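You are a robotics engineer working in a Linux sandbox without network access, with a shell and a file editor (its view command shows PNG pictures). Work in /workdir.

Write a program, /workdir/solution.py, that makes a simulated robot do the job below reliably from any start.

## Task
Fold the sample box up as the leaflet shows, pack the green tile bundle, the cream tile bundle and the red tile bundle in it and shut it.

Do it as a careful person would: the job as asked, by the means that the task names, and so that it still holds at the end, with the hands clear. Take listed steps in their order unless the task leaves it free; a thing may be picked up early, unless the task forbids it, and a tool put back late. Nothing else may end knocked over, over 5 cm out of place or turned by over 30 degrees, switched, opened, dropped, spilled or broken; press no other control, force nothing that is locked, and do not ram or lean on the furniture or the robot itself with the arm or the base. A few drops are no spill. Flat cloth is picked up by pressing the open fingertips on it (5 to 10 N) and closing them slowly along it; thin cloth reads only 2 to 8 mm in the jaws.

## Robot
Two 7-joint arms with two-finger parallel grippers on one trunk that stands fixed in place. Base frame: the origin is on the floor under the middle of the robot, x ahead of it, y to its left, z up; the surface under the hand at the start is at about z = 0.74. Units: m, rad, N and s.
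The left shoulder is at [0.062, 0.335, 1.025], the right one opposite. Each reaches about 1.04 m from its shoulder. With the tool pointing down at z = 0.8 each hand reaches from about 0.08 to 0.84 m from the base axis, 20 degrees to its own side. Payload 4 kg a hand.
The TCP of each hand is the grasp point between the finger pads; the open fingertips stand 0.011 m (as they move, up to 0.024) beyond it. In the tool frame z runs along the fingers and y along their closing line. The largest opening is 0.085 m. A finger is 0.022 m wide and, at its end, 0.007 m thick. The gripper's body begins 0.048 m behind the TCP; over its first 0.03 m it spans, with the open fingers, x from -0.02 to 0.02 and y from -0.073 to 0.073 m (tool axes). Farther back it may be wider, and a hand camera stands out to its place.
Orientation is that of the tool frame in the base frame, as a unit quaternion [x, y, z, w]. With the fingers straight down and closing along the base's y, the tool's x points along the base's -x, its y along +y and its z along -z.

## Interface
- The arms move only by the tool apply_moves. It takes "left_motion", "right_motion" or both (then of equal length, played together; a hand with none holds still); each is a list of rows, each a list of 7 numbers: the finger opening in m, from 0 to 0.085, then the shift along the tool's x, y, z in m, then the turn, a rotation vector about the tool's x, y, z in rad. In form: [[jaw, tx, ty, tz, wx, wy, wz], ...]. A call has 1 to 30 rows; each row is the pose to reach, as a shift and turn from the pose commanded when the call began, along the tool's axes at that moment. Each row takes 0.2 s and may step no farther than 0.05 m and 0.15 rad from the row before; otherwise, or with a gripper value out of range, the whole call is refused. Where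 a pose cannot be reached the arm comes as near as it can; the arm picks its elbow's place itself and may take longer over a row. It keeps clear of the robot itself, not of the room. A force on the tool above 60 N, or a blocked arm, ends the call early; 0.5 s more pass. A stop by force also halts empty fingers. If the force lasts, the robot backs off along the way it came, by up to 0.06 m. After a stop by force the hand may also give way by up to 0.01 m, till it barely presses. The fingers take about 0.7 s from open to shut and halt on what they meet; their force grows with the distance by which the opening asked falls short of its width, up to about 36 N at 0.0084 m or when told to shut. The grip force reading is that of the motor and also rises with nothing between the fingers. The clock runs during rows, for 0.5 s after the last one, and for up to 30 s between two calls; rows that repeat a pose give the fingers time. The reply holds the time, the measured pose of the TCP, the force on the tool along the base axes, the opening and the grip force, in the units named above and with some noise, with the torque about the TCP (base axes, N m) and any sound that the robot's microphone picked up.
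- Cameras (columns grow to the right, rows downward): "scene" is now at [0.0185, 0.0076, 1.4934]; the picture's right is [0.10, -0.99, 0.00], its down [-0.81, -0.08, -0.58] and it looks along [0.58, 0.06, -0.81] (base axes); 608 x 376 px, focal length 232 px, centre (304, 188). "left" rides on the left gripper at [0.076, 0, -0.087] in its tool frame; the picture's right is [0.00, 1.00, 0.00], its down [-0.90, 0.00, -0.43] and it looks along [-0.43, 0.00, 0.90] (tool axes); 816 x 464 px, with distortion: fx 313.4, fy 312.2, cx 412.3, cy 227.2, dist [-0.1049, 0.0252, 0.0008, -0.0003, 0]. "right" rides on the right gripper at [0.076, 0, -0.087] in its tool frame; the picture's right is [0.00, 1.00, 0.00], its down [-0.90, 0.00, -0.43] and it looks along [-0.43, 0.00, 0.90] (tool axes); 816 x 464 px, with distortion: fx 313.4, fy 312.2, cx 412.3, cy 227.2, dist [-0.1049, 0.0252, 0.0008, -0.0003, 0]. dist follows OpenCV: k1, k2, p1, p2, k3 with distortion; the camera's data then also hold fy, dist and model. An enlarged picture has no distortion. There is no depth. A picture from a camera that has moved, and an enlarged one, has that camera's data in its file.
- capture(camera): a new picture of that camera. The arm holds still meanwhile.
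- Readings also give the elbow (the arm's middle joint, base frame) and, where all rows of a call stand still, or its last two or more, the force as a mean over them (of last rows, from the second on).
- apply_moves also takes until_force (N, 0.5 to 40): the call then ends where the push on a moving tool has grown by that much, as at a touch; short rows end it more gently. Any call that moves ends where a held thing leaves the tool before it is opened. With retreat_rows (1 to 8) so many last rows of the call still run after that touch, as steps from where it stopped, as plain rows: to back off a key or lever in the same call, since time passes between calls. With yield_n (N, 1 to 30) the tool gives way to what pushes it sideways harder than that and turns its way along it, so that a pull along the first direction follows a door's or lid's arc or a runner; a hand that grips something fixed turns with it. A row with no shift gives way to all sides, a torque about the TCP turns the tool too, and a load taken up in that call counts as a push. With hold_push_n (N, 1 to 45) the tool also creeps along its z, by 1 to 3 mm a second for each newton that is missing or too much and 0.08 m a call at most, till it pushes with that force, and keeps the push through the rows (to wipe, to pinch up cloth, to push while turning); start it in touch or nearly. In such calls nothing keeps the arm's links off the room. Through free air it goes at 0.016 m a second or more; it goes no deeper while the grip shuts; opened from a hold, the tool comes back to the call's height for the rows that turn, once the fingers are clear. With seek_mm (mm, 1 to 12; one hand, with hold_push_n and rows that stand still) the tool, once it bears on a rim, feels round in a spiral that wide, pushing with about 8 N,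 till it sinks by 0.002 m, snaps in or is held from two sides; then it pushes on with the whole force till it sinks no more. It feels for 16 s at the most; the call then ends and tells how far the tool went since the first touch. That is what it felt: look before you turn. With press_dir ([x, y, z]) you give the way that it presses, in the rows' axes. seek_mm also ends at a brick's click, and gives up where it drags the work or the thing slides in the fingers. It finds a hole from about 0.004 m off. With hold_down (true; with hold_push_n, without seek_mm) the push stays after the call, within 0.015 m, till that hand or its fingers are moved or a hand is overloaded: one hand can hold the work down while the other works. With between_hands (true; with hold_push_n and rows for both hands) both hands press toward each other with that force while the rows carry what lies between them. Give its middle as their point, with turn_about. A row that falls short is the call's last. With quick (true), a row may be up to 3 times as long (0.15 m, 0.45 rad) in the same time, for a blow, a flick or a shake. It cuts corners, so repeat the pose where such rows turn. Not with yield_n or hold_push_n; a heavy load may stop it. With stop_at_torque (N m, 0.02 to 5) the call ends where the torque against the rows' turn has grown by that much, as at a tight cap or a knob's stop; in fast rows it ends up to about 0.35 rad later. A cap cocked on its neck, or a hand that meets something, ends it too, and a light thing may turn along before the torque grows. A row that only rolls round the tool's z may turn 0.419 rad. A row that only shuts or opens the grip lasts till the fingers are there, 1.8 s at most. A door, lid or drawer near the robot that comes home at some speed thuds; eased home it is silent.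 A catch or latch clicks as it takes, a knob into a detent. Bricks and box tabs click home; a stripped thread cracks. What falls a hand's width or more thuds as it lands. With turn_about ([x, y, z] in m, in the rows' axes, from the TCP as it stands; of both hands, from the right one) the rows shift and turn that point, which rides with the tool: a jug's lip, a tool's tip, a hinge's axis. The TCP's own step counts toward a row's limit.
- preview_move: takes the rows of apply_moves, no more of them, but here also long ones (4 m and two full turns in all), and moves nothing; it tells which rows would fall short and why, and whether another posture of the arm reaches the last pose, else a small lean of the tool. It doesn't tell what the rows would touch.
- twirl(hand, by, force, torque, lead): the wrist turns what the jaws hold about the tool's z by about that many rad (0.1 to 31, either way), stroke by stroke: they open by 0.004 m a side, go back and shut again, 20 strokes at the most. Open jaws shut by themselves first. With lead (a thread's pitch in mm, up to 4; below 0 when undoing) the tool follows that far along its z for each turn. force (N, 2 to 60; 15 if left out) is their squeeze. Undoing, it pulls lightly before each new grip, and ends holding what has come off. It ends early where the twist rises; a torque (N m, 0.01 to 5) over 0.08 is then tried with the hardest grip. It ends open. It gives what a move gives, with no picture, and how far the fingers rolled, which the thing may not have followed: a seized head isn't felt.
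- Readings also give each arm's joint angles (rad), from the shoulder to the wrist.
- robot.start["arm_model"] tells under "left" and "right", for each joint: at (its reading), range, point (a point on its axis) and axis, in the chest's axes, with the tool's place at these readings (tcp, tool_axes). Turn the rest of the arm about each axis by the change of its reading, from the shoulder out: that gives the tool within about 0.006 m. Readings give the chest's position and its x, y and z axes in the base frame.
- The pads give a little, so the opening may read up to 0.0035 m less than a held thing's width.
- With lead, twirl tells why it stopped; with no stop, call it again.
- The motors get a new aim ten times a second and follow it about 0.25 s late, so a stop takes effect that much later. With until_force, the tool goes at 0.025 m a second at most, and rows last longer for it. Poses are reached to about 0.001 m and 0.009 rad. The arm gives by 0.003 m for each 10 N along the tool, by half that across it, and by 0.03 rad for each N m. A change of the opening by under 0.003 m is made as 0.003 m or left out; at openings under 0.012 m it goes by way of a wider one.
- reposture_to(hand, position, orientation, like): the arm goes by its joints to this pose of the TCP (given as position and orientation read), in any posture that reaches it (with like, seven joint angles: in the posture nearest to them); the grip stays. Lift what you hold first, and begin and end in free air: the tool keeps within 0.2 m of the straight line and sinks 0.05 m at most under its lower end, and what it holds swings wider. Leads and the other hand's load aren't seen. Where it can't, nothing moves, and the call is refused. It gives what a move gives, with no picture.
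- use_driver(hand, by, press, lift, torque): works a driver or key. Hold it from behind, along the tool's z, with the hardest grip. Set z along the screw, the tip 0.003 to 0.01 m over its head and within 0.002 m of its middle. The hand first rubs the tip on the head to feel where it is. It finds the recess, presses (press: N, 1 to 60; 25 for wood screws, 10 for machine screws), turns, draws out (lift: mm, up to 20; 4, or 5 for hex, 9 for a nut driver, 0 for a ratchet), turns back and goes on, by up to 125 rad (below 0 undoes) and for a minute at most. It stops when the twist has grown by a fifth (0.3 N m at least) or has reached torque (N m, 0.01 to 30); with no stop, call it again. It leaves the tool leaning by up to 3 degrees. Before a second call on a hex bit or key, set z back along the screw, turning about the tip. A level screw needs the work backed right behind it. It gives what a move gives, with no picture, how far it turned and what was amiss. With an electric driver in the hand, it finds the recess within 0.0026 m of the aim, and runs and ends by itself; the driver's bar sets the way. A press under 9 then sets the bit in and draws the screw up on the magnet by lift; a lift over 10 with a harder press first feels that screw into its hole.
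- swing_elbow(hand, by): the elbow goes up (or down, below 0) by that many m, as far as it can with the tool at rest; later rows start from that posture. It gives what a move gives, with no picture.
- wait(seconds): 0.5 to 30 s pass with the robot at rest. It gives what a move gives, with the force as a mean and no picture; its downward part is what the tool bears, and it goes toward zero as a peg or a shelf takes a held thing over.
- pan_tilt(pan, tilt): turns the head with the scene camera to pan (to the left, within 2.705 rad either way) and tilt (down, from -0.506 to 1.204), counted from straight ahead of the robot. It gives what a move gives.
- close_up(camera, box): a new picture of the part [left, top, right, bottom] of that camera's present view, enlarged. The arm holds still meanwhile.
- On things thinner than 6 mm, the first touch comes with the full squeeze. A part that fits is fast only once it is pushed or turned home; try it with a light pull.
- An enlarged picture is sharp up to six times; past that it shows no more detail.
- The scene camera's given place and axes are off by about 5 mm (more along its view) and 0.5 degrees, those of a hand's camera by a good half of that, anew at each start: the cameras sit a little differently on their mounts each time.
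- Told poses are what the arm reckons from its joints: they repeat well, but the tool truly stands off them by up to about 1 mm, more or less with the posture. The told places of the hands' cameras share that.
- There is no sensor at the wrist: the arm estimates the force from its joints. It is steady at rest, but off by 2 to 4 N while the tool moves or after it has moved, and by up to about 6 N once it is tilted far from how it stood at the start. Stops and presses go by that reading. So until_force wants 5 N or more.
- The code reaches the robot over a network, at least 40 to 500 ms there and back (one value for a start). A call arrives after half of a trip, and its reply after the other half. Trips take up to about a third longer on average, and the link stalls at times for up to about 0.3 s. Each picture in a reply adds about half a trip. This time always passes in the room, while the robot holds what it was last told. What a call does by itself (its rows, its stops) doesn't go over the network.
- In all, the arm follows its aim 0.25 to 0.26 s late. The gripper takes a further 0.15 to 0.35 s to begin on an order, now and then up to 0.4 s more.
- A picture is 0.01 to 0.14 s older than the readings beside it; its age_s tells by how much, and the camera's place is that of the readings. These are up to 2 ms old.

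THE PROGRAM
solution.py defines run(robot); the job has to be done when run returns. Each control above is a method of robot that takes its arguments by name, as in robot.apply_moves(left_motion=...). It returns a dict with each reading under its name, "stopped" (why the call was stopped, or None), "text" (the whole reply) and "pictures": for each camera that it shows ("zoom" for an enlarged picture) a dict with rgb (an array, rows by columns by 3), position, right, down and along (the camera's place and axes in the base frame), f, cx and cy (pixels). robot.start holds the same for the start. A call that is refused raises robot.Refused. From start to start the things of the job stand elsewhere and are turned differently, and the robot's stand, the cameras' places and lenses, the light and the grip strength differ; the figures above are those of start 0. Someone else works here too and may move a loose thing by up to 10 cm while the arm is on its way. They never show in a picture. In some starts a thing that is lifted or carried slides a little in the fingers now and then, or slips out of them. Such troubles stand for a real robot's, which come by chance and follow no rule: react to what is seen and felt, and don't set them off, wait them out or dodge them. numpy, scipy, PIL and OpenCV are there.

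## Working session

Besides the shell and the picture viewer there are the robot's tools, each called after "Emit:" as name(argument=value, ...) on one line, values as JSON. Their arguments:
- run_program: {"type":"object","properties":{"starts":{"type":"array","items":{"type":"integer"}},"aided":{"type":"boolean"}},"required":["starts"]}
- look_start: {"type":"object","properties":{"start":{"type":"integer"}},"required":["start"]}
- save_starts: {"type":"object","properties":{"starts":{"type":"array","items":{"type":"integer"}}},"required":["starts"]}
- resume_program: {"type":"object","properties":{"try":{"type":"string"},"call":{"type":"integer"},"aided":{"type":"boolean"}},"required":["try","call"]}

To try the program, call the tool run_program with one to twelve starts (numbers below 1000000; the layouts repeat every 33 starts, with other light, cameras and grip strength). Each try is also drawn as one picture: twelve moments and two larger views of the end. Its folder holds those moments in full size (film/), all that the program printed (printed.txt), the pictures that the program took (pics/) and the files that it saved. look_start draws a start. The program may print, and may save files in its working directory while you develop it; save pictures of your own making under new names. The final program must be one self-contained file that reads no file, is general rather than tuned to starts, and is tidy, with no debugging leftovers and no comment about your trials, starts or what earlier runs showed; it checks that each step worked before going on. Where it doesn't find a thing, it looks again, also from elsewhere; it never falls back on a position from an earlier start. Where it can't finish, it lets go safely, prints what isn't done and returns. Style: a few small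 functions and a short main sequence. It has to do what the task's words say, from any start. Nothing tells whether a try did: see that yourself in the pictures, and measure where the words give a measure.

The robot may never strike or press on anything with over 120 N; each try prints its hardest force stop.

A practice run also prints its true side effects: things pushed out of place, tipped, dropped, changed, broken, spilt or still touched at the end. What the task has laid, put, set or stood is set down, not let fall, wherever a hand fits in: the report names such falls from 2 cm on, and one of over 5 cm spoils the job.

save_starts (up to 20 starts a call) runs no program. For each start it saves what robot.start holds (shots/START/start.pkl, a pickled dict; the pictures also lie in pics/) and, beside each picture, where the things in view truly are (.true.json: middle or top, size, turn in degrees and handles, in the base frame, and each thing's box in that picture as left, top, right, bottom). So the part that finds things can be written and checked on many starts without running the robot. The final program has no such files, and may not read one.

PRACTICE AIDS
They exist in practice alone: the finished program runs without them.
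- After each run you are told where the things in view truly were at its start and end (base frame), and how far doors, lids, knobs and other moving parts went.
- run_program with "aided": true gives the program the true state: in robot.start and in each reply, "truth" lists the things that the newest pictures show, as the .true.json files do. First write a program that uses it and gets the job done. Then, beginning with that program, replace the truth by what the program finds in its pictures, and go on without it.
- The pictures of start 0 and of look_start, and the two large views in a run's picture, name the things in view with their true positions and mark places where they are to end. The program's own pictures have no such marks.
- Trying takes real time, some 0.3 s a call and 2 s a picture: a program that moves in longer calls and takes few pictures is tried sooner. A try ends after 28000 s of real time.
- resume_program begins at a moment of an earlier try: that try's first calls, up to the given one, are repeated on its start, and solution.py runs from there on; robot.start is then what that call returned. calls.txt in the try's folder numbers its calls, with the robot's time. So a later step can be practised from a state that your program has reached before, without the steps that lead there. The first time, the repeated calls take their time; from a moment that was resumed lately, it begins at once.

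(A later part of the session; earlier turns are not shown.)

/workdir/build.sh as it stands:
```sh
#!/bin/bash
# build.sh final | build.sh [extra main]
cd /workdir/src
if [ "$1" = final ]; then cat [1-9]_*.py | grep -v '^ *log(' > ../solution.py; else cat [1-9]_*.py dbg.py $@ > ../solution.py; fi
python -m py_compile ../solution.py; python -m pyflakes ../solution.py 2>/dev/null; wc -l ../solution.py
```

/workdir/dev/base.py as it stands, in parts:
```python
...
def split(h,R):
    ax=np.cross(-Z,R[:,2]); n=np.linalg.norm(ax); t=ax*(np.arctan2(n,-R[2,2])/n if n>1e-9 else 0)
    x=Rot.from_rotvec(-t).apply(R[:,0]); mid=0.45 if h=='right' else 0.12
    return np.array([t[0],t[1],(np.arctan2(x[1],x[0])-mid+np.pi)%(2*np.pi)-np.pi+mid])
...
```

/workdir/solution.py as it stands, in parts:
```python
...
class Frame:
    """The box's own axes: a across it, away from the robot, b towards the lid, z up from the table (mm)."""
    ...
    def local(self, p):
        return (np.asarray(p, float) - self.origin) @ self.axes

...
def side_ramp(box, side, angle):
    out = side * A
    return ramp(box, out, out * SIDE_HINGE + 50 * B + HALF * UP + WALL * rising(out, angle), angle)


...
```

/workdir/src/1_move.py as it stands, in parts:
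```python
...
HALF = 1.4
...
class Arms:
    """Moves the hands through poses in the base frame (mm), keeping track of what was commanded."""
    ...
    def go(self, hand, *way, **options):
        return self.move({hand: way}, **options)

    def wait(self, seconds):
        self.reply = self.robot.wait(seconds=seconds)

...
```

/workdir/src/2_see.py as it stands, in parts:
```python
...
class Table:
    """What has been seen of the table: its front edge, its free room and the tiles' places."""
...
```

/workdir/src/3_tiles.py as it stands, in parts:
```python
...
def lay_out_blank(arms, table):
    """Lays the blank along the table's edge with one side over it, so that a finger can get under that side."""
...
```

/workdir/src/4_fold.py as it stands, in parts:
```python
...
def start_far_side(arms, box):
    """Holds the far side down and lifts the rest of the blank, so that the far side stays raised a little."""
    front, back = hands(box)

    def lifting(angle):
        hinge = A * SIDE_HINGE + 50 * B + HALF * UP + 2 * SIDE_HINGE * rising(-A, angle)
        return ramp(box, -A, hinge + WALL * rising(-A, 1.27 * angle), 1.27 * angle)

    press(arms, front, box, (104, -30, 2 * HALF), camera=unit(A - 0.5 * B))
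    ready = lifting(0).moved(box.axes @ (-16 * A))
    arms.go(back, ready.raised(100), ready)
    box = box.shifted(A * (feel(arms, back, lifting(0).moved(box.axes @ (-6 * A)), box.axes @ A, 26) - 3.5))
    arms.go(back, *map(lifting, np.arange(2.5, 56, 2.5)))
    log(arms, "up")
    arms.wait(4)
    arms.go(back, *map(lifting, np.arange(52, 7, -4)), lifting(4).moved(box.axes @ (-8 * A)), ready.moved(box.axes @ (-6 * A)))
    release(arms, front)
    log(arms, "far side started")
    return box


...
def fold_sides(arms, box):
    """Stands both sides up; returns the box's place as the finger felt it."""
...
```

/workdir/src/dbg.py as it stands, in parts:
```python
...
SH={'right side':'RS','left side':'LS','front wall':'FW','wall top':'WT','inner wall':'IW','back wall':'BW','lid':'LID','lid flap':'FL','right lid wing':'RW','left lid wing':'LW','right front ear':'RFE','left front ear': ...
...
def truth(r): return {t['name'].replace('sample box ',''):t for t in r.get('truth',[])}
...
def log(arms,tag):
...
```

```bash
cd /workdir; cut -c1-150 runs/044_start33/log.txt
```

```text
8 survey edge 331.0 [553.4  47.8  -2.1] {'green': array([555.8, 473.8,   1.4]), 'cream': array([667.5, 301.5,   0.3]), 'red': array([ 711.2, -343. ,  
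14 blank [551.4  43.2] -122.1 0.98 edge None:
28 slid (1, -1) [463.7  70.   -1.6]: @[466  69 -90   0]
31 blank [467.6  69.4] -90.4 1.00 edge None:
41 slid (1, 1) [421.   70.   -1.6]: @[419  69 -90   0]
43 blank [420.2  69.7] -90.4 1.00 edge None:
57 felt 0.8: F20/6
62 up: BW=18 FW=2 LS=54 RS=9 @[455  70 -92  55] F23/4
74 far side started: BW=3 LS=22 RS=1 @[421  70 -91   0]
81 felt 4.9: F25/5
91 over: FW=0 RBE=-18 RFE=-18 RS=144 F24/21
107 side: RBE=-15 RFE=-16 RS=88 F24/3
122 over: LBE=-18 LFE=-18 LS=143 F24/20
138 side: LS=89 F24/3
151 pinched side 2.7: @[419  70 -90   0]
169 ear over: LFE=145 @[421  70 -90   0]
172 ear: LFE=86
181 pinched side 2.7: RS=90
198 ear over: RFE=146
201 ear: RFE=86
204 lifted: RS=62 @[415  70 -90  20]
212 lowered: FW=18 IW=7 RS=82 WT=8 @[421  70 -90   0] F4/8
218 raised: FW=85 IW=4 LFE=89 RFE=89 WT=4 @[422  68 -91   0]
223 top: FW=90 IW=11 RFE=90 RS=90 WT=74
   ! 231 stopped in row 2 (left hand): the held thing left the tool; the commanded pose is now the measured one
232 drooped: IW=48 WT=98
244 squeezed 9.2: IW=108 WT=73 @[421  70 -90   0]
247 free: IW=101 WT=78
   ~ 252 heard: click, click
252 pressed: IW=85 WT=94 F25/5
260 pinched front wall 9.5:
281 ear over: LBE=-10 LS=92 @[ 395   75 -102    0] F15/13
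284 ear: LID=-2 @[418  69 -90   0]
301 ear over: RBE=-9 RS=92 @[445  77 -78   1] F12/14
304 ear: RBE=25 @[420  69 -90   0]
306 lifted: IW=87 @[421  71 -90   2]
314 lowered: LID=8 @[420  69 -90   1]
319 raised: LBE=-14 LID=26
335 back wall: LID=24
342 pinched wing 0.0: LID=40 @[420  71 -90   0] F9/10
352 pinched wing 4.4:
363 wing: LW=50 @[420  69 -90   0]
371 pinched wing 4.4: F5/8
381 wing: RW=50
   ! 393 stopped in row 2 (right hand): the held thing left the tool; the commanded pose is now the measured one
394 pinched flap 21.6: LID=42 @[420  72 -90   0] F9/10
404 pinched flap 2.7: LID=40 FL=-8 @[420  68 -90   0]
416 flap: LID=6 FL=51
431 over: LW=159 LID=0 WT=92 @[421  69 -90   2] F13/6
448 wing: LW=96 F13/2
457 over: RW=160 F13/6
474 wing: RW=96 F13/1
483 survey edge 331.0 None {'green': array([555.8, 473.8,   1.4]), 'cream': array([667.5, 301.5,   0.3]), 'red': array([ 711.2, -343. ,    0.2])}: @[4
487 green [551.8 463.5   1.4] 0.27:
492 grasped 47.9:
   ! 494 stopped in row 8 (left hand): the held thing left the tool; the commanded pose is now the measured one
494 carry stopped 37.6: green@[537 413 749]
499 green [541.2 384.3   0.1] 0.07:
503 survey edge 331.0 None {'green': array([544.2, 425.5,   0. ]), 'cream': array([667.5, 301.5,   0.3]), 'red': array([ 711.2, -343. ,    0.2])}:
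507 green [540.8 415.8   0. ] 0.28:
512 grasped 47.9:
   ! 514 stopped in row 7 (left hand): the held thing left the tool; the commanded pose is now the measured one
514 carry stopped 37.6: green@[530 390 749]
520 green [533.1 362.1   0. ] 0.06:
524 survey edge 331.0 None {'green': array([536., 402.,   0.]), 'cream': array([667.5, 301.5,   0.3]), 'red': array([ 711.2, -343. ,    0.2])}:
527 green [534.  393.2  -0. ] 0.29:
532 grasped 47.9:
542 green [447.5  94.8   0. ] 0.34: LID=4 green@[446  92 752]
545 cream [666.8 299.    0.3] 0.23:
550 grasped 47.9:
561 cream [387.5  94.5  -0. ] 0.38: cream@[385  92 752]
570 red [ 701.8 -345.     0.2] 0.24:
575 grasped 47.9:
590 red [417.7  29.8  -0. ] 0.26: red@[419  31 752]
609 pinched wing 2.7: BW=1
629 lid raised: LID=44 FL=44 RW=89 RS=89 @[423  55 -92   0] green@[448  79 752] cream@[388  81 752] red@[420  18 752]
638 lid up: LID=87 FL=55 @[423  61 -91   0] green@[449  84 752] cream@[388  85 752] red@[421  23 752]
   ! 642 stops so far: 1, the hardest at 60 N | stopped in row 10 (right hand): the force on the tool passed its limit at 60 N (the readings are from 
   ! 649 stops so far: 1, the hardest at 60 N | stopped in row 2 (right hand): the held thing left the tool; the commanded pose is now the measured on
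```

View /workdir/runs/044_start33/film.png

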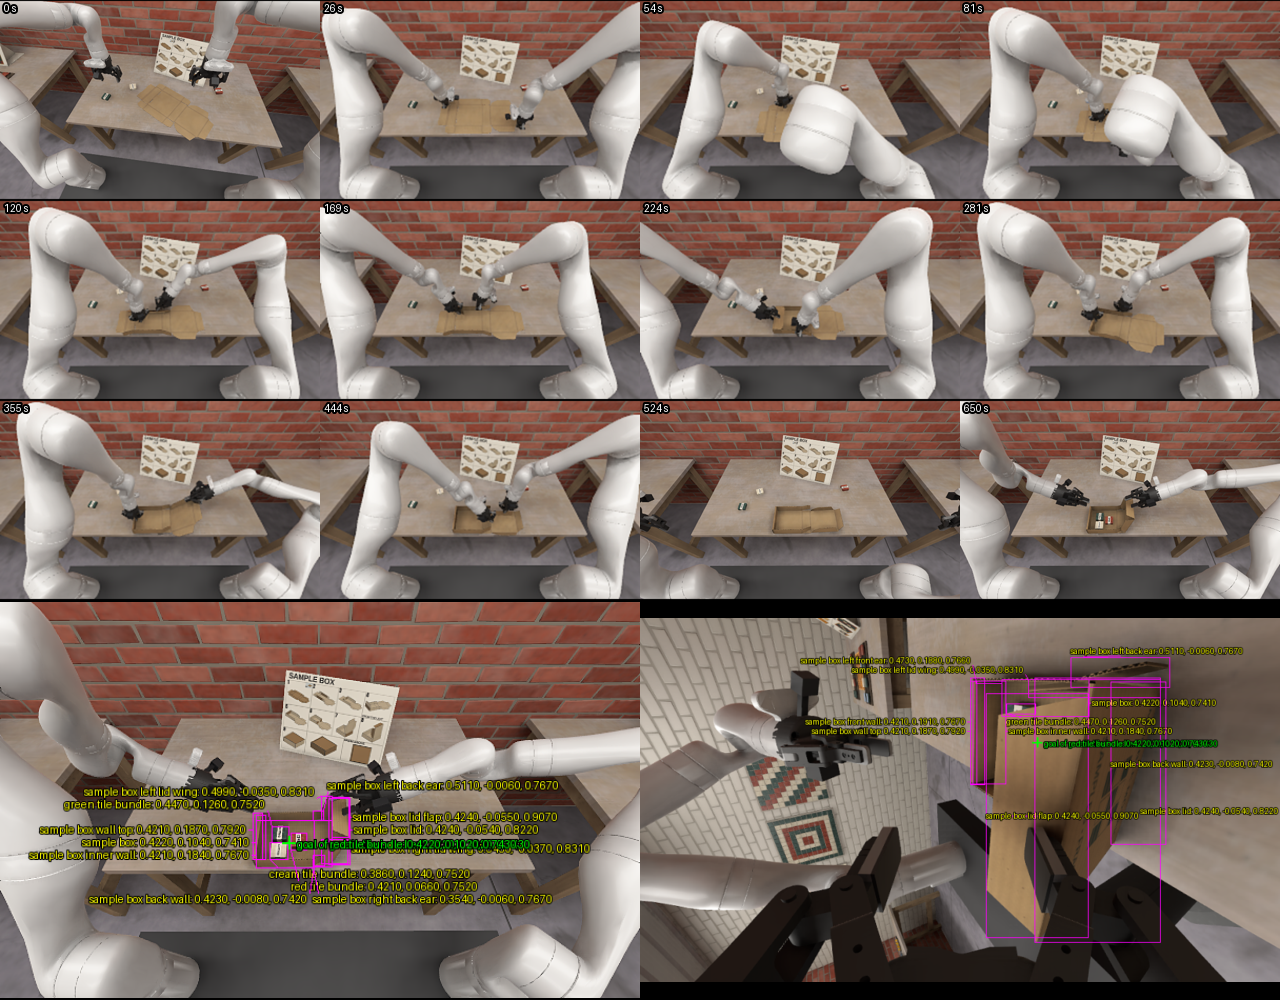

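```bash
cd /workdir; for d in runs/044_* runs/043_* runs/041_*; do echo "$(basename $d) $(grep -E 'felt| up:|far side' $d/log.txt | head -3 | cut -d' ' -f2- | tr '\n' '|' | cut -c1-170)"; done; grep -A12 -m1 "^43 " runs/044_start33/log.txt >/dev/null; sed -n 20,45p runs/044_start33/calls.txt | cut -c1-120
```

```text
044_start18 felt 3.2: F16/7|up: BW=15 FW=2 LFE=2 LS=54 RS=8 @[557  72 -93  56] F19/4|far side started: BW=1 LS=22 RS=1 @[522  71 -91   0]|
044_start33 felt 0.8: F20/6|up: BW=18 FW=2 LS=54 RS=9 @[455  70 -92  55] F23/4|far side started: BW=3 LS=22 RS=1 @[421  70 -91   0]|
044_start34 felt 3.8: F15/6|up: BW=14 FW=2 LFE=2 LS=54 RS=8 @[555  72 -93  56] F19/5|far side started: BW=0 LS=22 RS=1 @[520  70 -90   0]|
044_start35 felt 0.7: F6/16|up: BW=15 FW=2 LS=8 RFE=2 RS=54 @[550 -71  94  56] F4/19|far side started: BW=-0 LS=1 RS=22 @[515 -69  91   0]|
044_start40 felt 1.0: F16/6|up: BW=15 FW=2 LFE=2 LS=54 RS=8 @[505  71 -93  56] F20/4|far side started: BW=0 LS=22 RS=1 @[470  69 -91   0]|
044_start45 felt 3.2: F13/7|up: BW=15 FW=2 LFE=2 LS=54 RS=8 @[557  71 -93  55] F19/4|far side started: BW=-0 LS=22 RS=1 @[523  69 -90   0]|
044_start49 felt 4.2: F16/8|up: BW=16 FW=2 LFE=2 LS=54 RS=9 @[499  71 -93  56] F20/6|far side started: BW=2 LS=22 RS=1 @[464  71 -92   0]|
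044_start51 felt 3.3: F16/5|up: BW=14 FW=2 LFE=2 LS=54 RS=8 @[566  72 -93  55] F20/4|far side started: BW=-0 LS=22 RS=1 @[532  70 -91   0]|
043_start14 felt 1.5: F2/19|up: BW=16 FW=2 LS=9 RFE=2 RS=54 @[507 -72  93  55] F3/23|far side started: BW=1 LS=1 RS=22 @[474 -72  92   0]|
043_start15 felt 1.8: F19/4|up: BW=17 FW=2 LS=55 RS=9 @[454  72 -93  56] F23/5|far side started: BW=3 LS=22 RS=1 @[419  72 -91   0]|
043_start17 felt 3.8: F20/6|up: BW=16 FW=2 LFE=2 LS=54 RS=9 @[454  73 -93  55] F23/5|far side started: BW=2 LS=22 RS=1 @[419  73 -91   0]|
043_start18 felt 3.3: F16/6|up: BW=15 FW=2 LFE=2 LS=54 RS=8 @[557  72 -93  56] F19/3|far side started: BW=-0 LS=22 RS=1 @[522  70 -90   0]|
043_start19 felt 2.9: F21/8|up: BW=16 FW=2 LFE=2 LS=54 RS=10 @[457  72 -93  55] F25/6|far side started: BW=2 LS=22 RS=1 @[423  72 -91   0]|
043_start5 felt 2.4: F6/17|up: BW=15 FW=2 LS=8 RFE=2 RS=54 @[547 -71  93  55] F4/21|far side started: BW=0 LS=1 RS=22 @[513 -69  90   0]|
041_start10 felt 1.7: F16/4|up: BW=14 FW=2 LFE=2 LS=54 RS=8 @[561  72 -94  56] F20/4|far side started: BW=-0 LS=22 RS=1 @[527  71 -91   0]|
041_start11 felt 1.4: F16/6|up: BW=16 FW=2 LFE=2 LS=54 RS=9 @[554  72 -93  55] F20/5|far side started: BW=1 LS=22 RS=1 @[519  71 -91   0]|
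041_start13 felt 0.4: F13/5|up: BW=15 FW=2 LFE=2 LS=54 RS=8 @[554  71 -93  55] F17/3|far side started: BW=1 LS=22 RS=1 @[520  71 -91   0]|
041_start3 felt 1.2: F16/7|up: BW=14 FW=2 LFE=2 LS=54 RS=8 @[551  73 -94  56] F21/5|far side started: BW=0 LS=22 RS=1 @[516  72 -91   0]|
041_start4 felt 1.8: F16/6|up: BW=15 FW=2 LFE=2 LS=54 RS=8 @[505  72 -93  55] F20/4|far side started: BW=-0 LS=22 RS=1 @[470  70 -90   0]|
041_start6 felt 4.9: F16/4|up: BW=16 FW=2 LS=54 RS=9 @[553  74 -92  55] F20/4|far side started: BW=2 LS=22 RS=1 @[518  73 -90   0]|
041_start8 felt 6.6: F16/6|up: BW=15 FW=2 LFE=2 LS=54 RS=8 @[559  69 -93  56] F20/5|far side started: BW=0 LS=22 RS=1 @[524  67 -91   0]|
041_start9 felt 1.9: F18/4|up: BW=15 FW=2 LFE=2 LS=54 RS=8 @[552  72 -93  55] F22/3|far side started: BW=1 LS=22 RS=1 @[517  72 -92   0]|
20 36.1 s apply_moves
21 39.0 s apply_moves
22 41.3 s apply_moves
23 42.3 s apply_moves
24 43.2 s apply_moves
25 43.4 s capture
26 43.7 s capture
27 48.6 s apply_moves
28 50.5 s apply_moves
29 54.5 s apply_moves
30 55.8 s apply_moves
31 56.7 s apply_moves
32 61.8 s apply_moves
33 66.5 s wait
34 70.0 s apply_moves
35 72.3 s apply_moves
36 73.5 s apply_moves
37 75.3 s apply_moves
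38 77.2 s apply_moves
39 78.1 s apply_moves
40 79.4 s apply_moves
41 80.3 s apply_moves
42 81.2 s apply_moves
43 82.2 s apply_moves
44 88.8 s apply_moves
45 90.7 s apply_moves
```

```bash
cd /workdir; cat src/x1.py; grep -h "ear over" runs/04[0-4]_*/log.txt | grep " F[0-9]" | cut -c1-90; grep -h "ear over" runs/04[0-4]_*/log.txt | wc -l
python - <<'E'
import re
p='/workdir/src/4_fold.py'
s=open(p).read()
s=s.replace("""np.arange(2.5, 56, 2.5)))
    log(arms, "up")
    arms.wait(4)
    arms.go(back, *map(lifting, np.arange(52, 7, -4)),""","""np.arange(2.5, 51, 2.5)))
    log(arms, "up")
    arms.wait(12)
    arms.go(back, *map(lifting, np.arange(48, 7, -4)),""")
open(p,'w').write(s)
E
cat > src/x1.py <<'E'

def run(robot):
    arms = Arms(robot)
    table = Table(arms)
    box = fold_sides(arms, lay_out_blank(arms, table))
    T=truth(arms.reply)
    print({SH[k]:t['now'] for k,t in T.items() if 'now' in t})
E
./build.sh x1.py
```

```text
def run(robot):
    from PIL import Image
    arms=Arms(robot); box=Frame(472,70,-np.pi/2)
    log(arms,'start'); say(robot.start['text'])
    say({k:round(t['now'],1) for k,t in truth(robot.start).items() if 'now' in t})
    ims=[arms.look('left')['rgb'],arms.look('right')['rgb']]
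    sc=arms.look('scene'); u,v,_=project(sc,box.point([[0,0,50]]))
    z=robot.close_up(camera='scene',box=[int(u[0])-50,int(v[0])-40,int(u[0])+50,int(v[0])+30])['pictures']['zoom']['rgb']
    im=Image.new('RGB',(1632,464+z.shape[0]))
    for k,a in enumerate(ims): im.paste(Image.fromarray(a),(816*k,0))
    im.paste(Image.fromarray(z),(0,464)); im.save('mine.png')
235 ear over: RFE=146 F2/7
281 ear over: LBE=-10 LS=92 @[ 395   75 -102    0] F15/13
301 ear over: RBE=-9 RS=92 @[445  77 -78   1] F12/14
106
1206 ../solution.py
```

Emit:
run_program(starts=[33,15,36], aided=true)

```text
start 33: the program ran to its end; ended at 160 s after 67 calls; force stops 0; side effects: none; picture: runs/045_start33/film.png
truly, at the start (base frame, m): sample box middle [0.551, 0.044, 0.741], turned 148.0 degrees; green tile bundle middle [0.548, 0.461, 0.749], turned -99.0 degrees; sample box inside top [0.55, 0.042, 0.743], turned 148.0 degrees; cream tile bundle middle [0.664, 0.295, 0.749], turned 109.0 degrees; red tile bundle middle [0.703, -0.345, 0.749], turned -168.0 degrees; sample box right front ear middle [0.519, 0.196, 0.741], turned to -0.0 degrees (shut 90.0, open 0.0); sample box inner wall middle [0.64, 0.188, 0.741], turned to 0.0 degrees (shut 90.0, open 0.0); sample box wall top middle [0.625, 0.164, 0.741], turned to -0.0 degrees (shut 90.0, open 0.0); sample box lid middle [0.436, -0.143, 0.741], turned to 0.0 degrees (shut 90.0, open 0.0); sample box front wall middle [0.61, 0.139, 0.741], turned to -0.0 degrees (shut 90.0, open 0.0); sample box right lid wing middle [0.352, -0.095, 0.741], turned to 0.0 degrees (shut 90.0, open 0.0); sample box left lid wing middle [0.516, -0.196, 0.741], turned to 0.0 degrees (shut 90.0, open 0.0); sample box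 back wall middle [0.492, -0.052, 0.741], turned to -0.0 degrees (shut 90.0, open 0.0); sample box lid flap middle [0.382, -0.23, 0.741], turned to 0.0 degrees (shut 90.0, open 0.0); sample box right side middle [0.459, 0.1, 0.741], turned to -0.0 degrees (shut 90.0, open 0.0); sample box right back ear middle [0.401, 0.005, 0.741], turned to 0.0 degrees (shut 90.0, open 0.0)
truly, at the end (base frame, m): sample box middle [0.421, 0.071, 0.741], turned 180.0 degrees; green tile bundle middle [0.548, 0.461, 0.749], turned -99.0 degrees; sample box inside top [0.421, 0.069, 0.743], turned 180.0 degrees; cream tile bundle middle [0.664, 0.295, 0.749], turned 109.0 degrees; red tile bundle middle [0.703, -0.345, 0.749], turned -168.0 degrees; sample box left back ear middle [0.509, -0.041, 0.767], turned to -13.9 degrees (shut 90.0, open 0.0); sample box left side middle [0.504, 0.07, 0.767], turned to 87.6 degrees (shut 90.0, open 0.0); sample box inner wall middle [0.422, 0.24, 0.742], turned to 0.1 degrees (shut 90.0, open 0.0); sample box wall top middle [0.422, 0.212, 0.742], turned to -0.0 degrees (shut 90.0, open 0.0); sample box front wall middle [0.422, 0.183, 0.742], turned to 0.0 degrees (shut 90.0, open 0.0); sample box right front ear middle [0.332, 0.183, 0.767], turned to -14.4 degrees (shut 90.0, open 0.0); sample box left front ear middle [0.511, 0.182, 0.767], turned to -14.0 degrees (shut 90.0, open 0.0); sample box back wall middle [0.42, -0.042, 0.742], turned to 1.6 degrees (shut 90.0, open 0.0); sample box left lid wing middle [0.516, -0.153, 0.744], turned to 1.4 degrees (shut 90.0, open 0.0); sample box right side middle [0.338, 0.071, 0.767], turned to 87.7 degrees (shut 90.0, open 0.0); sample box lid middle [0.419, -0.149, 0.744], turned to -1.0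 degrees (shut 90.0, open 0.0)
truly, parts that move: sample box right front ear turns from 90 (shut) to 0 (open) degrees: -0 at the start, -30.1 to -0 on the way, -14.4 at the end; sample box inner wall turns from 90 (shut) to 0 (open) degrees: 0 at the start, 0 to 0.1 on the way, 0.1 at the end; sample box wall top turns from 90 (shut) to 0 (open) degrees: -0 at the start, -0 to -0 on the way, -0 at the end; sample box lid turns from 90 (shut) to 0 (open) degrees: 0 at the start, -1 to 0.1 on the way, -1 at the end; sample box front wall turns from 90 (shut) to 0 (open) degrees: -0 at the start, -0 to 2.6 on the way, 0 at the end; sample box right lid wing turns from 90 (shut) to 0 (open) degrees: 0 at the start, 0 to 0.1 on the way, 0.1 at the end; sample box left lid wing turns from 90 (shut) to 0 (open) degrees: 0 at the start, 0 to 1.4 on the way, 1.4 at the end; sample box back wall turns from 90 (shut) to 0 (open) degrees: -0 at the start, -0 to 17 on the way, 1.6 at the end
{'LBE': -13.9, 'LS': 87.6, 'IW': 0.1, 'WT': -0.0, 'FW': 0.0, 'RFE': -14.4, 'LFE': -14.0, 'BW': 1.6, 'LW': 1.4, 'RS': 87.7, 'LID': -1.0}

start 15: the program ran to its end; ended at 201 s after 88 calls; force stops 0; side effects: none; picture: runs/045_start15/film.png
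truly, at the start (base frame, m): sample box middle [0.543, -0.088, 0.741], turned 150.0 degrees; green tile bundle middle [0.507, 0.207, 0.749], turned -96.0 degrees; sample box inside top [0.542, -0.09, 0.743], turned 150.0 degrees; cream tile bundle middle [0.588, 0.288, 0.749], turned -66.0 degrees; red tile bundle middle [0.598, -0.533, 0.749], turned 40.0 degrees; sample box right front ear middle [0.507, 0.063, 0.741], turned to -0.0 degrees (shut 90.0, open 0.0); sample box inner wall middle [0.628, 0.058, 0.741], turned to -0.0 degrees (shut 90.0, open 0.0); sample box wall top middle [0.614, 0.034, 0.741], turned to -0.0 degrees (shut 90.0, open 0.0); sample box front wall middle [0.599, 0.009, 0.741], turned to -0.0 degrees (shut 90.0, open 0.0); sample box back wall middle [0.487, -0.186, 0.741], turned to -0.0 degrees (shut 90.0, open 0.0); sample box lid middle [0.433, -0.278, 0.741], turned to 0.0 degrees (shut 90.0, open 0.0); sample box left back ear middle [0.58, -0.239, 0.741], turned to 0.0 degrees (shut 90.0, open 0.0); sample box right side middle [0.45, -0.035, 0.741], turned to -0.0 degrees (shut 90.0, open 0.0); sample box left lid wing middle [0.515, -0.33, 0.741], turned to 0.0 degrees (shut 90.0, open 0.0); sample box right back ear middle [0.394, -0.132, 0.741], turned to 0.0 degrees (shut 90.0, open 0.0); sample box right lid wing middle [0.348, -0.233, 0.741], turned to 0.0 degrees (shut 90.0, open 0.0)
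truly, at the end (base frame, m): sample box middle [0.421, 0.071, 0.741], turned 179.0 degrees; green tile bundle middle [0.67, 0.215, 0.749], turned -96.0 degrees; sample box inside top [0.421, 0.069, 0.743], turned 179.0 degrees; cream tile bundle middle [0.588, 0.288, 0.749], turned -66.0 degrees; red tile bundle middle [0.598, -0.533, 0.749], turned 40.0 degrees; sample box left back ear middle [0.51, -0.041, 0.767], turned to -18.9 degrees (shut 90.0, open 0.0); sample box left side middle [0.503, 0.069, 0.767], turned to 88.9 degrees (shut 90.0, open 0.0); sample box inner wall middle [0.424, 0.241, 0.742], turned to 0.1 degrees (shut 90.0, open 0.0); sample box wall top middle [0.423, 0.212, 0.742], turned to -0.1 degrees (shut 90.0, open 0.0); sample box front wall middle [0.423, 0.183, 0.742], turned to 0.0 degrees (shut 90.0, open 0.0); sample box right front ear middle [0.333, 0.184, 0.767], turned to -13.6 degrees (shut 90.0, open 0.0); sample box left front ear middle [0.515, 0.18, 0.767], turned to -19.8 degrees (shut 90.0, open 0.0); sample box back wall middle [0.418, -0.041, 0.742], turned to 1.2 degrees (shut 90.0, open 0.0); sample box right side middle [0.338, 0.073, 0.767], turned to 87.5 degrees (shut 90.0, open 0.0); sample box left lid wing middle [0.513, -0.153, 0.743], turned to 1.4 degrees (shut 90.0, open 0.0); sample box lid middle [0.416, -0.148, 0.743], turned to -1.0 degrees (shut 90.0, open 0.0)
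truly, parts that move: sample box right front ear turns from 90 (shut) to 0 (open) degrees: -0 at the start, -28.9 to -0 on the way, -13.6 at the end; sample box inner wall turns from 90 (shut) to 0 (open) degrees: -0 at the start, -0 to 0.1 on the way, 0.1 at the end; sample box wall top turns from 90 (shut) to 0 (open) degrees: -0 at the start, -0.1 to -0 on the way, -0.1 at the end; sample box front wall turns from 90 (shut) to 0 (open) degrees: -0 at the start, -0 to 2.6 on the way, 0 at the end; sample box back wall turns from 90 (shut) to 0 (open) degrees: -0 at the start, -0 to 16.5 on the way, 1.2 at the end; sample box lid turns from 90 (shut) to 0 (open) degrees: 0 at the start, -1 to 0.1 on the way, -1 at the end; sample box left back ear turns from 90 (shut) to 0 (open) degrees: 0 at the start, -37.4 to 0.2 on the way, -18.9 at the end; sample box right side turns from 90 (shut) to 0 (open) degrees: -0 at the start, -0.1 to 147 on the way, 87.5 at the end
{'LBE': -18.9, 'LS': 88.9, 'IW': 0.1, 'WT': -0.1, 'FW': 0.0, 'RFE': -13.6, 'LFE': -19.8, 'BW': 1.2, 'RS': 87.5, 'LW': 1.4, 'LID': -1.0}

start 36: the program ran to its end; ended at 201 s after 95 calls; force stops 0; side effects: none; picture: runs/045_start36/film.png
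truly, at the start (base frame, m): sample box middle [0.668, 0.13, 0.741], turned 157.0 degrees; green tile bundle middle [0.704, 0.44, 0.749], turned -3.0 degrees; sample box inside top [0.667, 0.129, 0.743], turned 157.0 degrees; cream tile bundle middle [0.838, 0.299, 0.749], turned 130.0 degrees; red tile bundle middle [0.552, -0.32, 0.749], turned -48.0 degrees; sample box right lid wing middle [0.493, -0.038, 0.741], turned to 0.0 degrees (shut 90.0, open 0.0); sample box right front ear middle [0.612, 0.275, 0.741], turned to -0.0 degrees (shut 90.0, open 0.0); sample box lid flap middle [0.544, -0.167, 0.741], turned to 0.0 degrees (shut 90.0, open 0.0); sample box lid middle [0.583, -0.072, 0.741], turned to 0.0 degrees (shut 90.0, open 0.0); sample box right side middle [0.569, 0.171, 0.741], turned to -0.0 degrees (shut 90.0, open 0.0); sample box right back ear middle [0.526, 0.068, 0.741], turned to 0.0 degrees (shut 90.0, open 0.0); sample box back wall middle [0.625, 0.026, 0.741], turned to -0.0 degrees (shut 90.0, open 0.0); sample box left lid wing middle [0.672, -0.113, 0.741], turned to 0.0 degrees (shut 90.0, open 0.0); sample box front wall middle [0.711, 0.234, 0.741], turned to -0.0 degrees (shut 90.0, open 0.0); sample box wall top middle [0.722, 0.26, 0.741], turned to -0.0 degrees (shut 90.0, open 0.0); sample box inner wall middle [0.733, 0.287, 0.741], turned to -0.0 degrees (shut 90.0, open 0.0)
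truly, at the end (base frame, m): sample box middle [0.521, 0.071, 0.741], turned 180.0 degrees; green tile bundle middle [0.704, 0.44, 0.749], turned -3.0 degrees; sample box inside top [0.521, 0.069, 0.743], turned 180.0 degrees; cream tile bundle middle [0.612, 0.516, 0.749], turned 131.0 degrees; red tile bundle middle [0.641, -0.351, 0.749], turned -53.0 degrees; sample box left back ear middle [0.609, -0.041, 0.767], turned to -12.4 degrees (shut 90.0, open 0.0); sample box left side middle [0.604, 0.07, 0.767], turned to 86.8 degrees (shut 90.0, open 0.0); sample box inner wall middle [0.521, 0.24, 0.742], turned to 0.0 degrees (shut 90.0, open 0.0); sample box wall top middle [0.521, 0.212, 0.742], turned to -0.0 degrees (shut 90.0, open 0.0); sample box front wall middle [0.521, 0.183, 0.742], turned to 0.0 degrees (shut 90.0, open 0.0); sample box left front ear middle [0.61, 0.182, 0.767], turned to -12.4 degrees (shut 90.0, open 0.0); sample box right front ear middle [0.432, 0.183, 0.767], turned to -13.2 degrees (shut 90.0, open 0.0); sample box back wall middle [0.52, -0.042, 0.742], turned to 0.0 degrees (shut 90.0, open 0.0); sample box left lid wing middle [0.617, -0.152, 0.742], turned to 1.3 degrees (shut 90.0, open 0.0); sample box right side middle [0.438, 0.071, 0.767], turned to 87.4 degrees (shut 90.0, open 0.0); sample box lid middle [0.52, -0.149, 0.742], turned to -0.0 degrees (shut 90.0, open 0.0)
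truly, parts that move: sample box right lid wing turns from 90 (shut) to 0 (open) degrees: 0 at the start, 0 to 0 on the way, 0 at the end; sample box right front ear turns from 90 (shut) to 0 (open) degrees: -0 at the start, -27.9 to -0 on the way, -13.2 at the end; sample box lid flap turns from 90 (shut) to 0 (open) degrees: 0 at the start, 0 to 0 on the way, 0 at the end; sample box lid turns from 90 (shut) to 0 (open) degrees: 0 at the start, -0.1 to 0 on the way, -0 at the end; sample box right side turns from 90 (shut) to 0 (open) degrees: -0 at the start, -0.2 to 146.8 on the way, 87.4 at the end; sample box right back ear turns from 90 (shut) to 0 (open) degrees: 0 at the start, -27.9 to 0 on the way, -13.2 at the end; sample box back wall turns from 90 (shut) to 0 (open) degrees: -0 at the start, -0 to 14.6 on the way, 0 at the end; sample box left lid wing turns from 90 (shut) to 0 (open) degrees: 0 at the start, 0 to 1.4 on the way, 1.3 at the end
{'LBE': -12.4, 'LS': 86.8, 'IW': 0.0, 'WT': -0.0, 'FW': 0.0, 'LFE': -12.4, 'RFE': -13.2, 'BW': 0.0, 'LW': 1.3, 'RS': 87.4, 'LID': -0.0}
```

```bash
cd /workdir; for d in runs/045_*; do echo "$(basename $d) $(grep -E 'felt| up:|far side| over' $d/log.txt | cut -d' ' -f2- | tr '\n' '|' | cut -c1-300)"; done
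python - <<'E'
import sys; sys.path.insert(0,'/workdir')
import solution as S, numpy as np
box=S.Frame(421,70,-np.pi/2)
for ang in (14,18,22,30):
    p=S.side_ramp(box,1,ang); print(ang, box.local(p.tip), box.axes.T@p.axes[:,2])
E
```

```text
045_start15 felt 1.4: F21/6|up: BW=16 FW=2 LS=50 RS=8 @[449  71 -92  51] F23/5|far side started: BW=3 LS=21 RS=1 @[420  71 -91   0]|felt 4.4: F25/4|over: FW=0 RBE=-17 RFE=-18 RS=143 F24/20|over: LBE=-18 LFE=-18 LS=144 F24/19|
045_start33 felt 1.4: F21/6|up: BW=16 FW=2 LS=50 RS=8 @[450  70 -91  51] F22/4|far side started: BW=3 LS=21 RS=1 @[421  71 -91   0]|felt 4.7: F24/6|over: FW=0 RBE=-18 RFE=-18 RS=144 F23/22|over: LBE=-17 LFE=-17 LS=143 F23/19|
045_start36 felt 3.0: F13/7|up: BW=14 FW=2 LS=50 RS=7 @[550  72 -92  51] F16/4|far side started: BW=-0 LS=21 RS=1 @[521  71 -90   0]|felt 6.2: F18/7|over: FW=0 RBE=-17 RFE=-17 RS=143 F18/18|over: LBE=-13 LFE=-13 LS=142 @[521  70 -90   0] F18/16|
14 [136.6  49.   -4.1] [-0.2 -0.5 -0.8]
18 [135.6  49.   -0.8] [-0.2 -0.5 -0.8]
22 [134.5  49.    2.4] [-0.2 -0.5 -0.8]
30 [131.5  49.    8.5] [-0.2 -0.5 -0.8]
```

```bash
cd /workdir; python - <<'E'
p='/workdir/src/4_fold.py'
s=open(p).read()
s=s.replace("""np.arange(2.5, 51, 2.5)))
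    log(arms, "up")
    arms.wait(12)
    arms.go(back, *map(lifting, np.arange(48, 7, -4)),""","""np.arange(2.5, 56, 2.5)))
    log(arms, "up")
    arms.wait(4)
    arms.go(back, *map(lifting, np.arange(52, 7, -4)),""")
s=s.replace("(104, -30, 2 * HALF)","(104, -46, 2 * HALF)")
open(p,'w').write(s)
E
./build.sh x1.py
```

```text
1206 ../solution.py
```

Emit:
run_program(starts=[33,36], aided=true)

```text
start 33: the program ran to its end; ended at 155 s after 68 calls; force stops 0; side effects: none; picture: runs/046_start33/film.png
truly, at the start (base frame, m): sample box middle [0.551, 0.044, 0.741], turned 148.0 degrees; green tile bundle middle [0.548, 0.461, 0.749], turned -99.0 degrees; sample box inside top [0.55, 0.042, 0.743], turned 148.0 degrees; cream tile bundle middle [0.664, 0.295, 0.749], turned 109.0 degrees; red tile bundle middle [0.703, -0.345, 0.749], turned -168.0 degrees; sample box right front ear middle [0.519, 0.196, 0.741], turned to -0.0 degrees (shut 90.0, open 0.0); sample box inner wall middle [0.64, 0.188, 0.741], turned to 0.0 degrees (shut 90.0, open 0.0); sample box wall top middle [0.625, 0.164, 0.741], turned to -0.0 degrees (shut 90.0, open 0.0); sample box lid middle [0.436, -0.143, 0.741], turned to 0.0 degrees (shut 90.0, open 0.0); sample box front wall middle [0.61, 0.139, 0.741], turned to -0.0 degrees (shut 90.0, open 0.0); sample box right lid wing middle [0.352, -0.095, 0.741], turned to 0.0 degrees (shut 90.0, open 0.0); sample box left lid wing middle [0.516, -0.196, 0.741], turned to 0.0 degrees (shut 90.0, open 0.0); sample box back wall middle [0.492, -0.052, 0.741], turned to -0.0 degrees (shut 90.0, open 0.0); sample box lid flap middle [0.382, -0.23, 0.741], turned to 0.0 degrees (shut 90.0, open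 0.0); sample box right side middle [0.459, 0.1, 0.741], turned to -0.0 degrees (shut 90.0, open 0.0); sample box right back ear middle [0.401, 0.005, 0.741], turned to 0.0 degrees (shut 90.0, open 0.0)
truly, at the end (base frame, m): sample box middle [0.423, 0.069, 0.741], turned -179.0 degrees; green tile bundle middle [0.548, 0.461, 0.749], turned -99.0 degrees; sample box inside top [0.423, 0.067, 0.743], turned -179.0 degrees; cream tile bundle middle [0.664, 0.295, 0.749], turned 109.0 degrees; red tile bundle middle [0.703, -0.345, 0.749], turned -168.0 degrees; sample box left back ear middle [0.513, -0.041, 0.767], turned to -13.3 degrees (shut 90.0, open 0.0); sample box left side middle [0.505, 0.07, 0.767], turned to 87.5 degrees (shut 90.0, open 0.0); sample box inner wall middle [0.421, 0.239, 0.742], turned to 0.1 degrees (shut 90.0, open 0.0); sample box wall top middle [0.421, 0.21, 0.742], turned to 0.0 degrees (shut 90.0, open 0.0); sample box front wall middle [0.421, 0.181, 0.742], turned to 0.0 degrees (shut 90.0, open 0.0); sample box left front ear middle [0.511, 0.182, 0.767], turned to -13.3 degrees (shut 90.0, open 0.0); sample box right front ear middle [0.329, 0.179, 0.767], turned to -21.2 degrees (shut 90.0, open 0.0); sample box back wall middle [0.424, -0.043, 0.742], turned to 0.0 degrees (shut 90.0, open 0.0); sample box left lid wing middle [0.522, -0.153, 0.742], turned to 1.3 degrees (shut 90.0, open 0.0); sample box right side middle [0.341, 0.068, 0.767], turned to 89.3 degrees (shut 90.0, open 0.0); sample box lid middle [0.425, -0.15, 0.742], turned to -0.0 degrees (shut 90.0, open 0.0)
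truly, parts that move: sample box right front ear turns from 90 (shut) to 0 (open) degrees: -0 at the start, -43 to -0 on the way, -21.2 at the end; sample box inner wall turns from 90 (shut) to 0 (open) degrees: 0 at the start, 0 to 0.1 on the way, 0.1 at the end; sample box wall top turns from 90 (shut) to 0 (open) degrees: -0 at the start, -0 to -0 on the way, 0 at the end; sample box lid turns from 90 (shut) to 0 (open) degrees: 0 at the start, -0.1 to 0 on the way, -0 at the end; sample box front wall turns from 90 (shut) to 0 (open) degrees: -0 at the start, -0 to 2.6 on the way, 0 at the end; sample box right lid wing turns from 90 (shut) to 0 (open) degrees: 0 at the start, 0 to 0.1 on the way, 0.1 at the end; sample box left lid wing turns from 90 (shut) to 0 (open) degrees: 0 at the start, 0 to 1.4 on the way, 1.3 at the end; sample box back wall turns from 90 (shut) to 0 (open) degrees: -0 at the start, -0 to 14.6 on the way, 0 at the end
{'LBE': -13.3, 'LS': 87.5, 'IW': 0.1, 'WT': 0.0, 'FW': 0.0, 'LFE': -13.3, 'RFE': -21.2, 'BW': 0.0, 'LW': 1.3, 'RS': 89.3, 'LID': -0.0}

start 36: the program ran to its end; ended at 184 s after 87 calls; force stops 0; side effects: none; picture: runs/046_start36/film.png
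truly, at the start (base frame, m): sample box middle [0.668, 0.13, 0.741], turned 157.0 degrees; green tile bundle middle [0.704, 0.44, 0.749], turned -3.0 degrees; sample box inside top [0.667, 0.129, 0.743], turned 157.0 degrees; cream tile bundle middle [0.838, 0.299, 0.749], turned 130.0 degrees; red tile bundle middle [0.552, -0.32, 0.749], turned -48.0 degrees; sample box right lid wing middle [0.493, -0.038, 0.741], turned to 0.0 degrees (shut 90.0, open 0.0); sample box right front ear middle [0.612, 0.275, 0.741], turned to -0.0 degrees (shut 90.0, open 0.0); sample box lid flap middle [0.544, -0.167, 0.741], turned to 0.0 degrees (shut 90.0, open 0.0); sample box lid middle [0.583, -0.072, 0.741], turned to 0.0 degrees (shut 90.0, open 0.0); sample box right side middle [0.569, 0.171, 0.741], turned to -0.0 degrees (shut 90.0, open 0.0); sample box right back ear middle [0.526, 0.068, 0.741], turned to 0.0 degrees (shut 90.0, open 0.0); sample box back wall middle [0.625, 0.026, 0.741], turned to -0.0 degrees (shut 90.0, open 0.0); sample box left lid wing middle [0.672, -0.113, 0.741], turned to 0.0 degrees (shut 90.0, open 0.0); sample box front wall middle [0.711, 0.234, 0.741], turned to -0.0 degrees (shut 90.0, open 0.0); sample box wall top middle [0.722, 0.26, 0.741], turned to -0.0 degrees (shut 90.0, open 0.0); sample box inner wall middle [0.733, 0.287, 0.741], turned to -0.0 degrees (shut 90.0, open 0.0)
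truly, at the end (base frame, m): sample box middle [0.522, 0.07, 0.741], turned -180.0 degrees; green tile bundle middle [0.704, 0.44, 0.749], turned -3.0 degrees; sample box inside top [0.522, 0.068, 0.743], turned -180.0 degrees; cream tile bundle middle [0.61, 0.516, 0.749], turned 130.0 degrees; red tile bundle middle [0.641, -0.351, 0.749], turned -47.0 degrees; sample box left back ear middle [0.611, -0.041, 0.767], turned to -11.5 degrees (shut 90.0, open 0.0); sample box left side middle [0.605, 0.07, 0.767], turned to 86.4 degrees (shut 90.0, open 0.0); sample box inner wall middle [0.521, 0.239, 0.742], turned to 0.1 degrees (shut 90.0, open 0.0); sample box wall top middle [0.521, 0.211, 0.742], turned to -0.0 degrees (shut 90.0, open 0.0); sample box front wall middle [0.521, 0.182, 0.742], turned to 0.0 degrees (shut 90.0, open 0.0); sample box left front ear middle [0.61, 0.182, 0.767], turned to -11.5 degrees (shut 90.0, open 0.0); sample box right front ear middle [0.432, 0.181, 0.767], turned to -13.3 degrees (shut 90.0, open 0.0); sample box back wall middle [0.523, -0.043, 0.742], turned to 0.1 degrees (shut 90.0, open 0.0); sample box left lid wing middle [0.62, -0.152, 0.742], turned to 1.3 degrees (shut 90.0, open 0.0); sample box right side middle [0.439, 0.069, 0.767], turned to 87.3 degrees (shut 90.0, open 0.0); sample box lid middle [0.523, -0.15, 0.742], turned to -0.1 degrees (shut 90.0, open 0.0)
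truly, parts that move: sample box right lid wing turns from 90 (shut) to 0 (open) degrees: 0 at the start, 0 to 0 on the way, 0 at the end; sample box right front ear turns from 90 (shut) to 0 (open) degrees: -0 at the start, -27.9 to -0 on the way, -13.3 at the end; sample box lid flap turns from 90 (shut) to 0 (open) degrees: 0 at the start, 0 to 0 on the way, 0 at the end; sample box lid turns from 90 (shut) to 0 (open) degrees: 0 at the start, -0.1 to 0 on the way, -0.1 at the end; sample box right side turns from 90 (shut) to 0 (open) degrees: -0 at the start, -0.1 to 146.7 on the way, 87.3 at the end; sample box right back ear turns from 90 (shut) to 0 (open) degrees: 0 at the start, -27.9 to 0 on the way, -13.3 at the end; sample box back wall turns from 90 (shut) to 0 (open) degrees: -0 at the start, -0 to 13.2 on the way, 0.1 at the end; sample box left lid wing turns from 90 (shut) to 0 (open) degrees: 0 at the start, 0 to 1.4 on the way, 1.3 at the end
{'LBE': -11.5, 'LS': 86.4, 'IW': 0.1, 'WT': -0.0, 'FW': 0.0, 'LFE': -11.5, 'RFE': -13.3, 'BW': 0.1, 'LW': 1.3, 'RS': 87.3, 'LID': -0.1}
```

```bash
cd /workdir; for d in runs/046_*; do echo "$(basename $d) $(grep -E 'felt| up:|far side| over' $d/log.txt | cut -d' ' -f2- | tr '\n' '|' | cut -c1-330)"; done
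```

```text
046_start33 felt 1.3: F21/7|up: BW=15 FW=2 LFE=2 LS=54 RS=8 @[456  71 -92  55] F24/5|far side started: BW=0 LS=22 RS=1 @[422  69 -90   0]|felt 6.5: F25/10|over: FW=0 RBE=-20 RFE=-20 RS=144 F24/20|over: LBE=-16 LFE=-16 LS=143 F24/20|
046_start36 felt 4.0: F16/5|up: BW=13 FW=2 LFE=2 LS=54 RS=7 @[557  72 -93  56] F21/5|far side started: BW=0 LS=22 RS=1 @[522  69 -90   0]|felt 6.5: F20/6|over: FW=0 RBE=-17 RFE=-17 RS=143 @[524  69 -89   0] F20/18|over: LBE=-12 LFE=-12 LS=141 @[522  69 -90   0] F19/14|
```

```bash
cd /workdir; python - <<'E'
import glob,re,numpy as np
n=0
for d in sorted(glob.glob('runs/0[34]*')):
    try: L=open(d+'/log.txt').read().split('\n')
    except: continue
    last=None; out=[]
    for l in L:
        m=re.match(r'(\d+) survey edge \S+ \[\s*(\S+)\s+(\S+)\s+(\S+)\]',l)
        if m: last=np.array([float(m[2]),float(m[3])]); kind='survey'
        m=re.match(r'(\d+) slid \(.*?\) \[\s*(\S+)\s+(\S+)\s+(\S+)\]',l)
        if m: last=np.array([float(m[2]),float(m[3])]); kind='slid'
        m=re.match(r'(\d+) blank \[\s*(\S+)\s+(\S+)\s*\] (\S+) (\S+)',l)
        if m and last is not None:
            p=np.array([float(m[2]),float(m[3])]); e=np.linalg.norm(p-last)
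            if e>16: out.append(f"{m[1]}s {kind} {e:.0f} q{m[5]}")
    if last is not None: n+=1
    if out: print(d,out)
print(n)
E
```

```text
runs/037_start15 ['73s slid 42 q0.17']
runs/037_start2 ['34s slid 32 q1.00']
runs/040_start1 ['67s slid 43 q0.99']
runs/040_start16 ['54s slid 53 q0.99']
runs/041_start4 ['50s slid 41 q1.00']
runs/041_start9 ['58s slid 53 q0.99']
runs/043_start15 ['56s slid 89 q0.99', '80s slid 32 q1.00']
runs/043_start19 ['47s survey 25 q1.00']
runs/044_start34 ['72s slid 48 q1.00']
runs/044_start35 ['37s slid 49 q0.99']
runs/044_start49 ['56s slid 37 q0.99']
runs/045_start15 ['59s slid 91 q0.99']
36
```

```bash
cd /workdir; grep -E "survey|blank|slid" runs/045_start15/log.txt | cut -c1-80; echo;  grep -E "survey|blank|slid" runs/044_start35/log.txt | cut -c1-80; echo; grep -E "survey|blank|slid" runs/043_start19/log.txt | cut -c1-80; for d in runs/044_*; do echo $d $(grep -c slid $d/log.txt); done
```

```text
9 survey edge 329.0 [540.7 -80.1  -2.1] {'green': array([508.8, 216.2,  -0.1]), 
33 survey edge 329.0 [540.7 -79.9  -2.1] {'green': array([669.5, 215. ,  -0.1]),
40 blank [543.7 -85.4] -119.8 1.00 edge None:
57 slid (1, -1) [462.2  70.   -1.6]: @[ 503  -15 -104    0]
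59 blank [502.3 -11.7] -103.9 0.99 edge 329.0:
64 survey edge 329.0 [501.6  -6.3  -1.8] {'green': array([669.5, 215. ,  -0.1]),
70 blank [503.3 -11.7] -103.3 1.00 edge 330.0:
81 slid (1, -1) [466.3  70.   -1.6]: @[469  69 -90   0]
84 blank [467.  73.] -90.1 0.99 edge 329.0:
92 slid (1, 1) [419.   70.   -1.6]: @[419  70 -91   0]
94 blank [416.8  74. ] -90.7 1.00 edge 329.0:

9 survey edge 425.0 [609.1  21.3   2.3] {'green': array([726.2, 413.8,   1. ]), 
16 blank [613.4  20.2] 134.1 0.97 edge None:
34 slid (1, -1) [535.  -70.    1.6]: @[560 -29 104   0]
37 blank [561.7 -29.5] 103.2 0.99 edge 318.0:
43 survey edge 425.0 [556.7 -28.6   1.8] {'green': array([726.2, 413.8,   1. ]),
50 blank [561.4 -30.3] 103.1 0.91 edge None:
62 slid (1, -1) [535.  -70.    1.6]: @[537 -69  90   0]
65 blank [537.2 -70.7] 89.4 1.00 edge 318.0:
75 slid (1, 1) [515.  -70.    1.6]: @[513 -70  91   0]
77 blank [513.8 -71.8] 90.4 1.00 edge 302.0:
519 survey edge 425.0 None {'green': array([726.2, 413.8,   1. ]), 'cream': arra

9 survey edge 352.0 [544.1  -6.   -1.8] {'green': array([494.8, 260. ,   0.8]), 
40 survey edge 352.0 [544.5  -5.8  -1.8] {'green': array([711. , 261.5,   0.9]),
47 blank [520.2  -0.8] -101.8 1.00 edge 329.0:
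60 slid (1, -1) [487.3  70.   -1.6]: @[490  69 -90   0]
64 blank [489.4  72. ] -90.0 1.00 edge 331.0:
74 slid (1, 1) [421.   70.   -1.6]: @[421  71 -91   0]
77 blank [419.8  73.5] -91.1 1.00 edge None:
518 survey edge 331.0 None {'green': array([711. , 261.5,   0.9]), 'cream': arra
runs/044_start18 3
runs/044_start33 2
runs/044_start34 3
runs/044_start35 3
runs/044_start40 3
runs/044_start45 2
runs/044_start49 3
runs/044_start51 3
```

```bash
cd /workdir; python - <<'E'
import glob,re,numpy as np
for d in sorted(glob.glob('runs/04[0134]*')):
    try: L=open(d+'/log.txt').read()
    except: continue
    s=re.findall(r'survey edge (\S+)',L); b=re.findall(r'blank \[.*edge (\S+?):',L)
    print(d[5:],s[0][:-2],[x.replace('.0','').replace('None','-') for x in b], re.findall(r'felt (\S+):',L))
E
```

```text
040_start0 337 ['328', '333', '332'] ['3.0', '4.4']
040_start1 423 ['432', '424', '425', '425'] ['3.2', '6.1']
040_start12 427 ['429', '427', '428'] ['2.8', '6.9']
040_start16 377 ['-', '-', '-', '-', '381'] ['3.3', '4.2']
040_start5 422 ['-', '-', '-', '299'] ['3.9', '4.7']
040_start9 428 [] []
041_start10 426 ['-', '436', '431'] ['1.7', '6.1']
041_start11 431 ['428', '-', '-'] ['1.4', '5.7']
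041_start13 437 ['430', '-', '305'] ['0.4', '4.9']
041_start3 434 ['-', '426', '428'] ['1.2', '5.8']
041_start4 386 ['380', '379', '379', '-'] ['1.8', '5.7']
041_start6 431 ['430', '426', '426'] ['4.9', '4.1']
041_start8 423 ['434', '429', '430'] ['6.6', '6.1']
041_start9 428 ['432', '426', '-', '426', '426'] ['1.9', '5.9']
043_start14 376 ['382', '-', '257'] ['1.5', '5.9']
043_start15 329 ['-', '329', '331', '329', '328', '329'] ['1.8', '4.4']
043_start17 335 ['330', '329', '326', '327'] ['3.8', '4.9']
043_start18 430 ['431', '429', '430', '430'] ['3.3', '6.0']
043_start19 352 ['329', '331', '-'] ['2.9', '4.7']
043_start5 422 ['-', '-', '-', '-'] ['2.4', '5.9']
044_start18 430 ['431', '429', '430', '430'] ['3.2', '4.6']
044_start33 331 ['-', '-', '-'] ['0.8', '4.9']
044_start34 435 ['-', '427', '-', '427', '427'] ['3.8', '6.5']
044_start35 425 ['-', '318', '-', '318', '302'] ['0.7', '6.1']
044_start40 373 ['381', '380', '381', '379'] ['1.0', '4.6']
044_start45 432 ['423', '430', '430'] ['3.2', '6.1']
044_start49 384 ['-', '372', '371', '372'] ['4.2', '4.3']
044_start51 433 ['440', '-', '355', '317'] ['3.3', '6.2']
```

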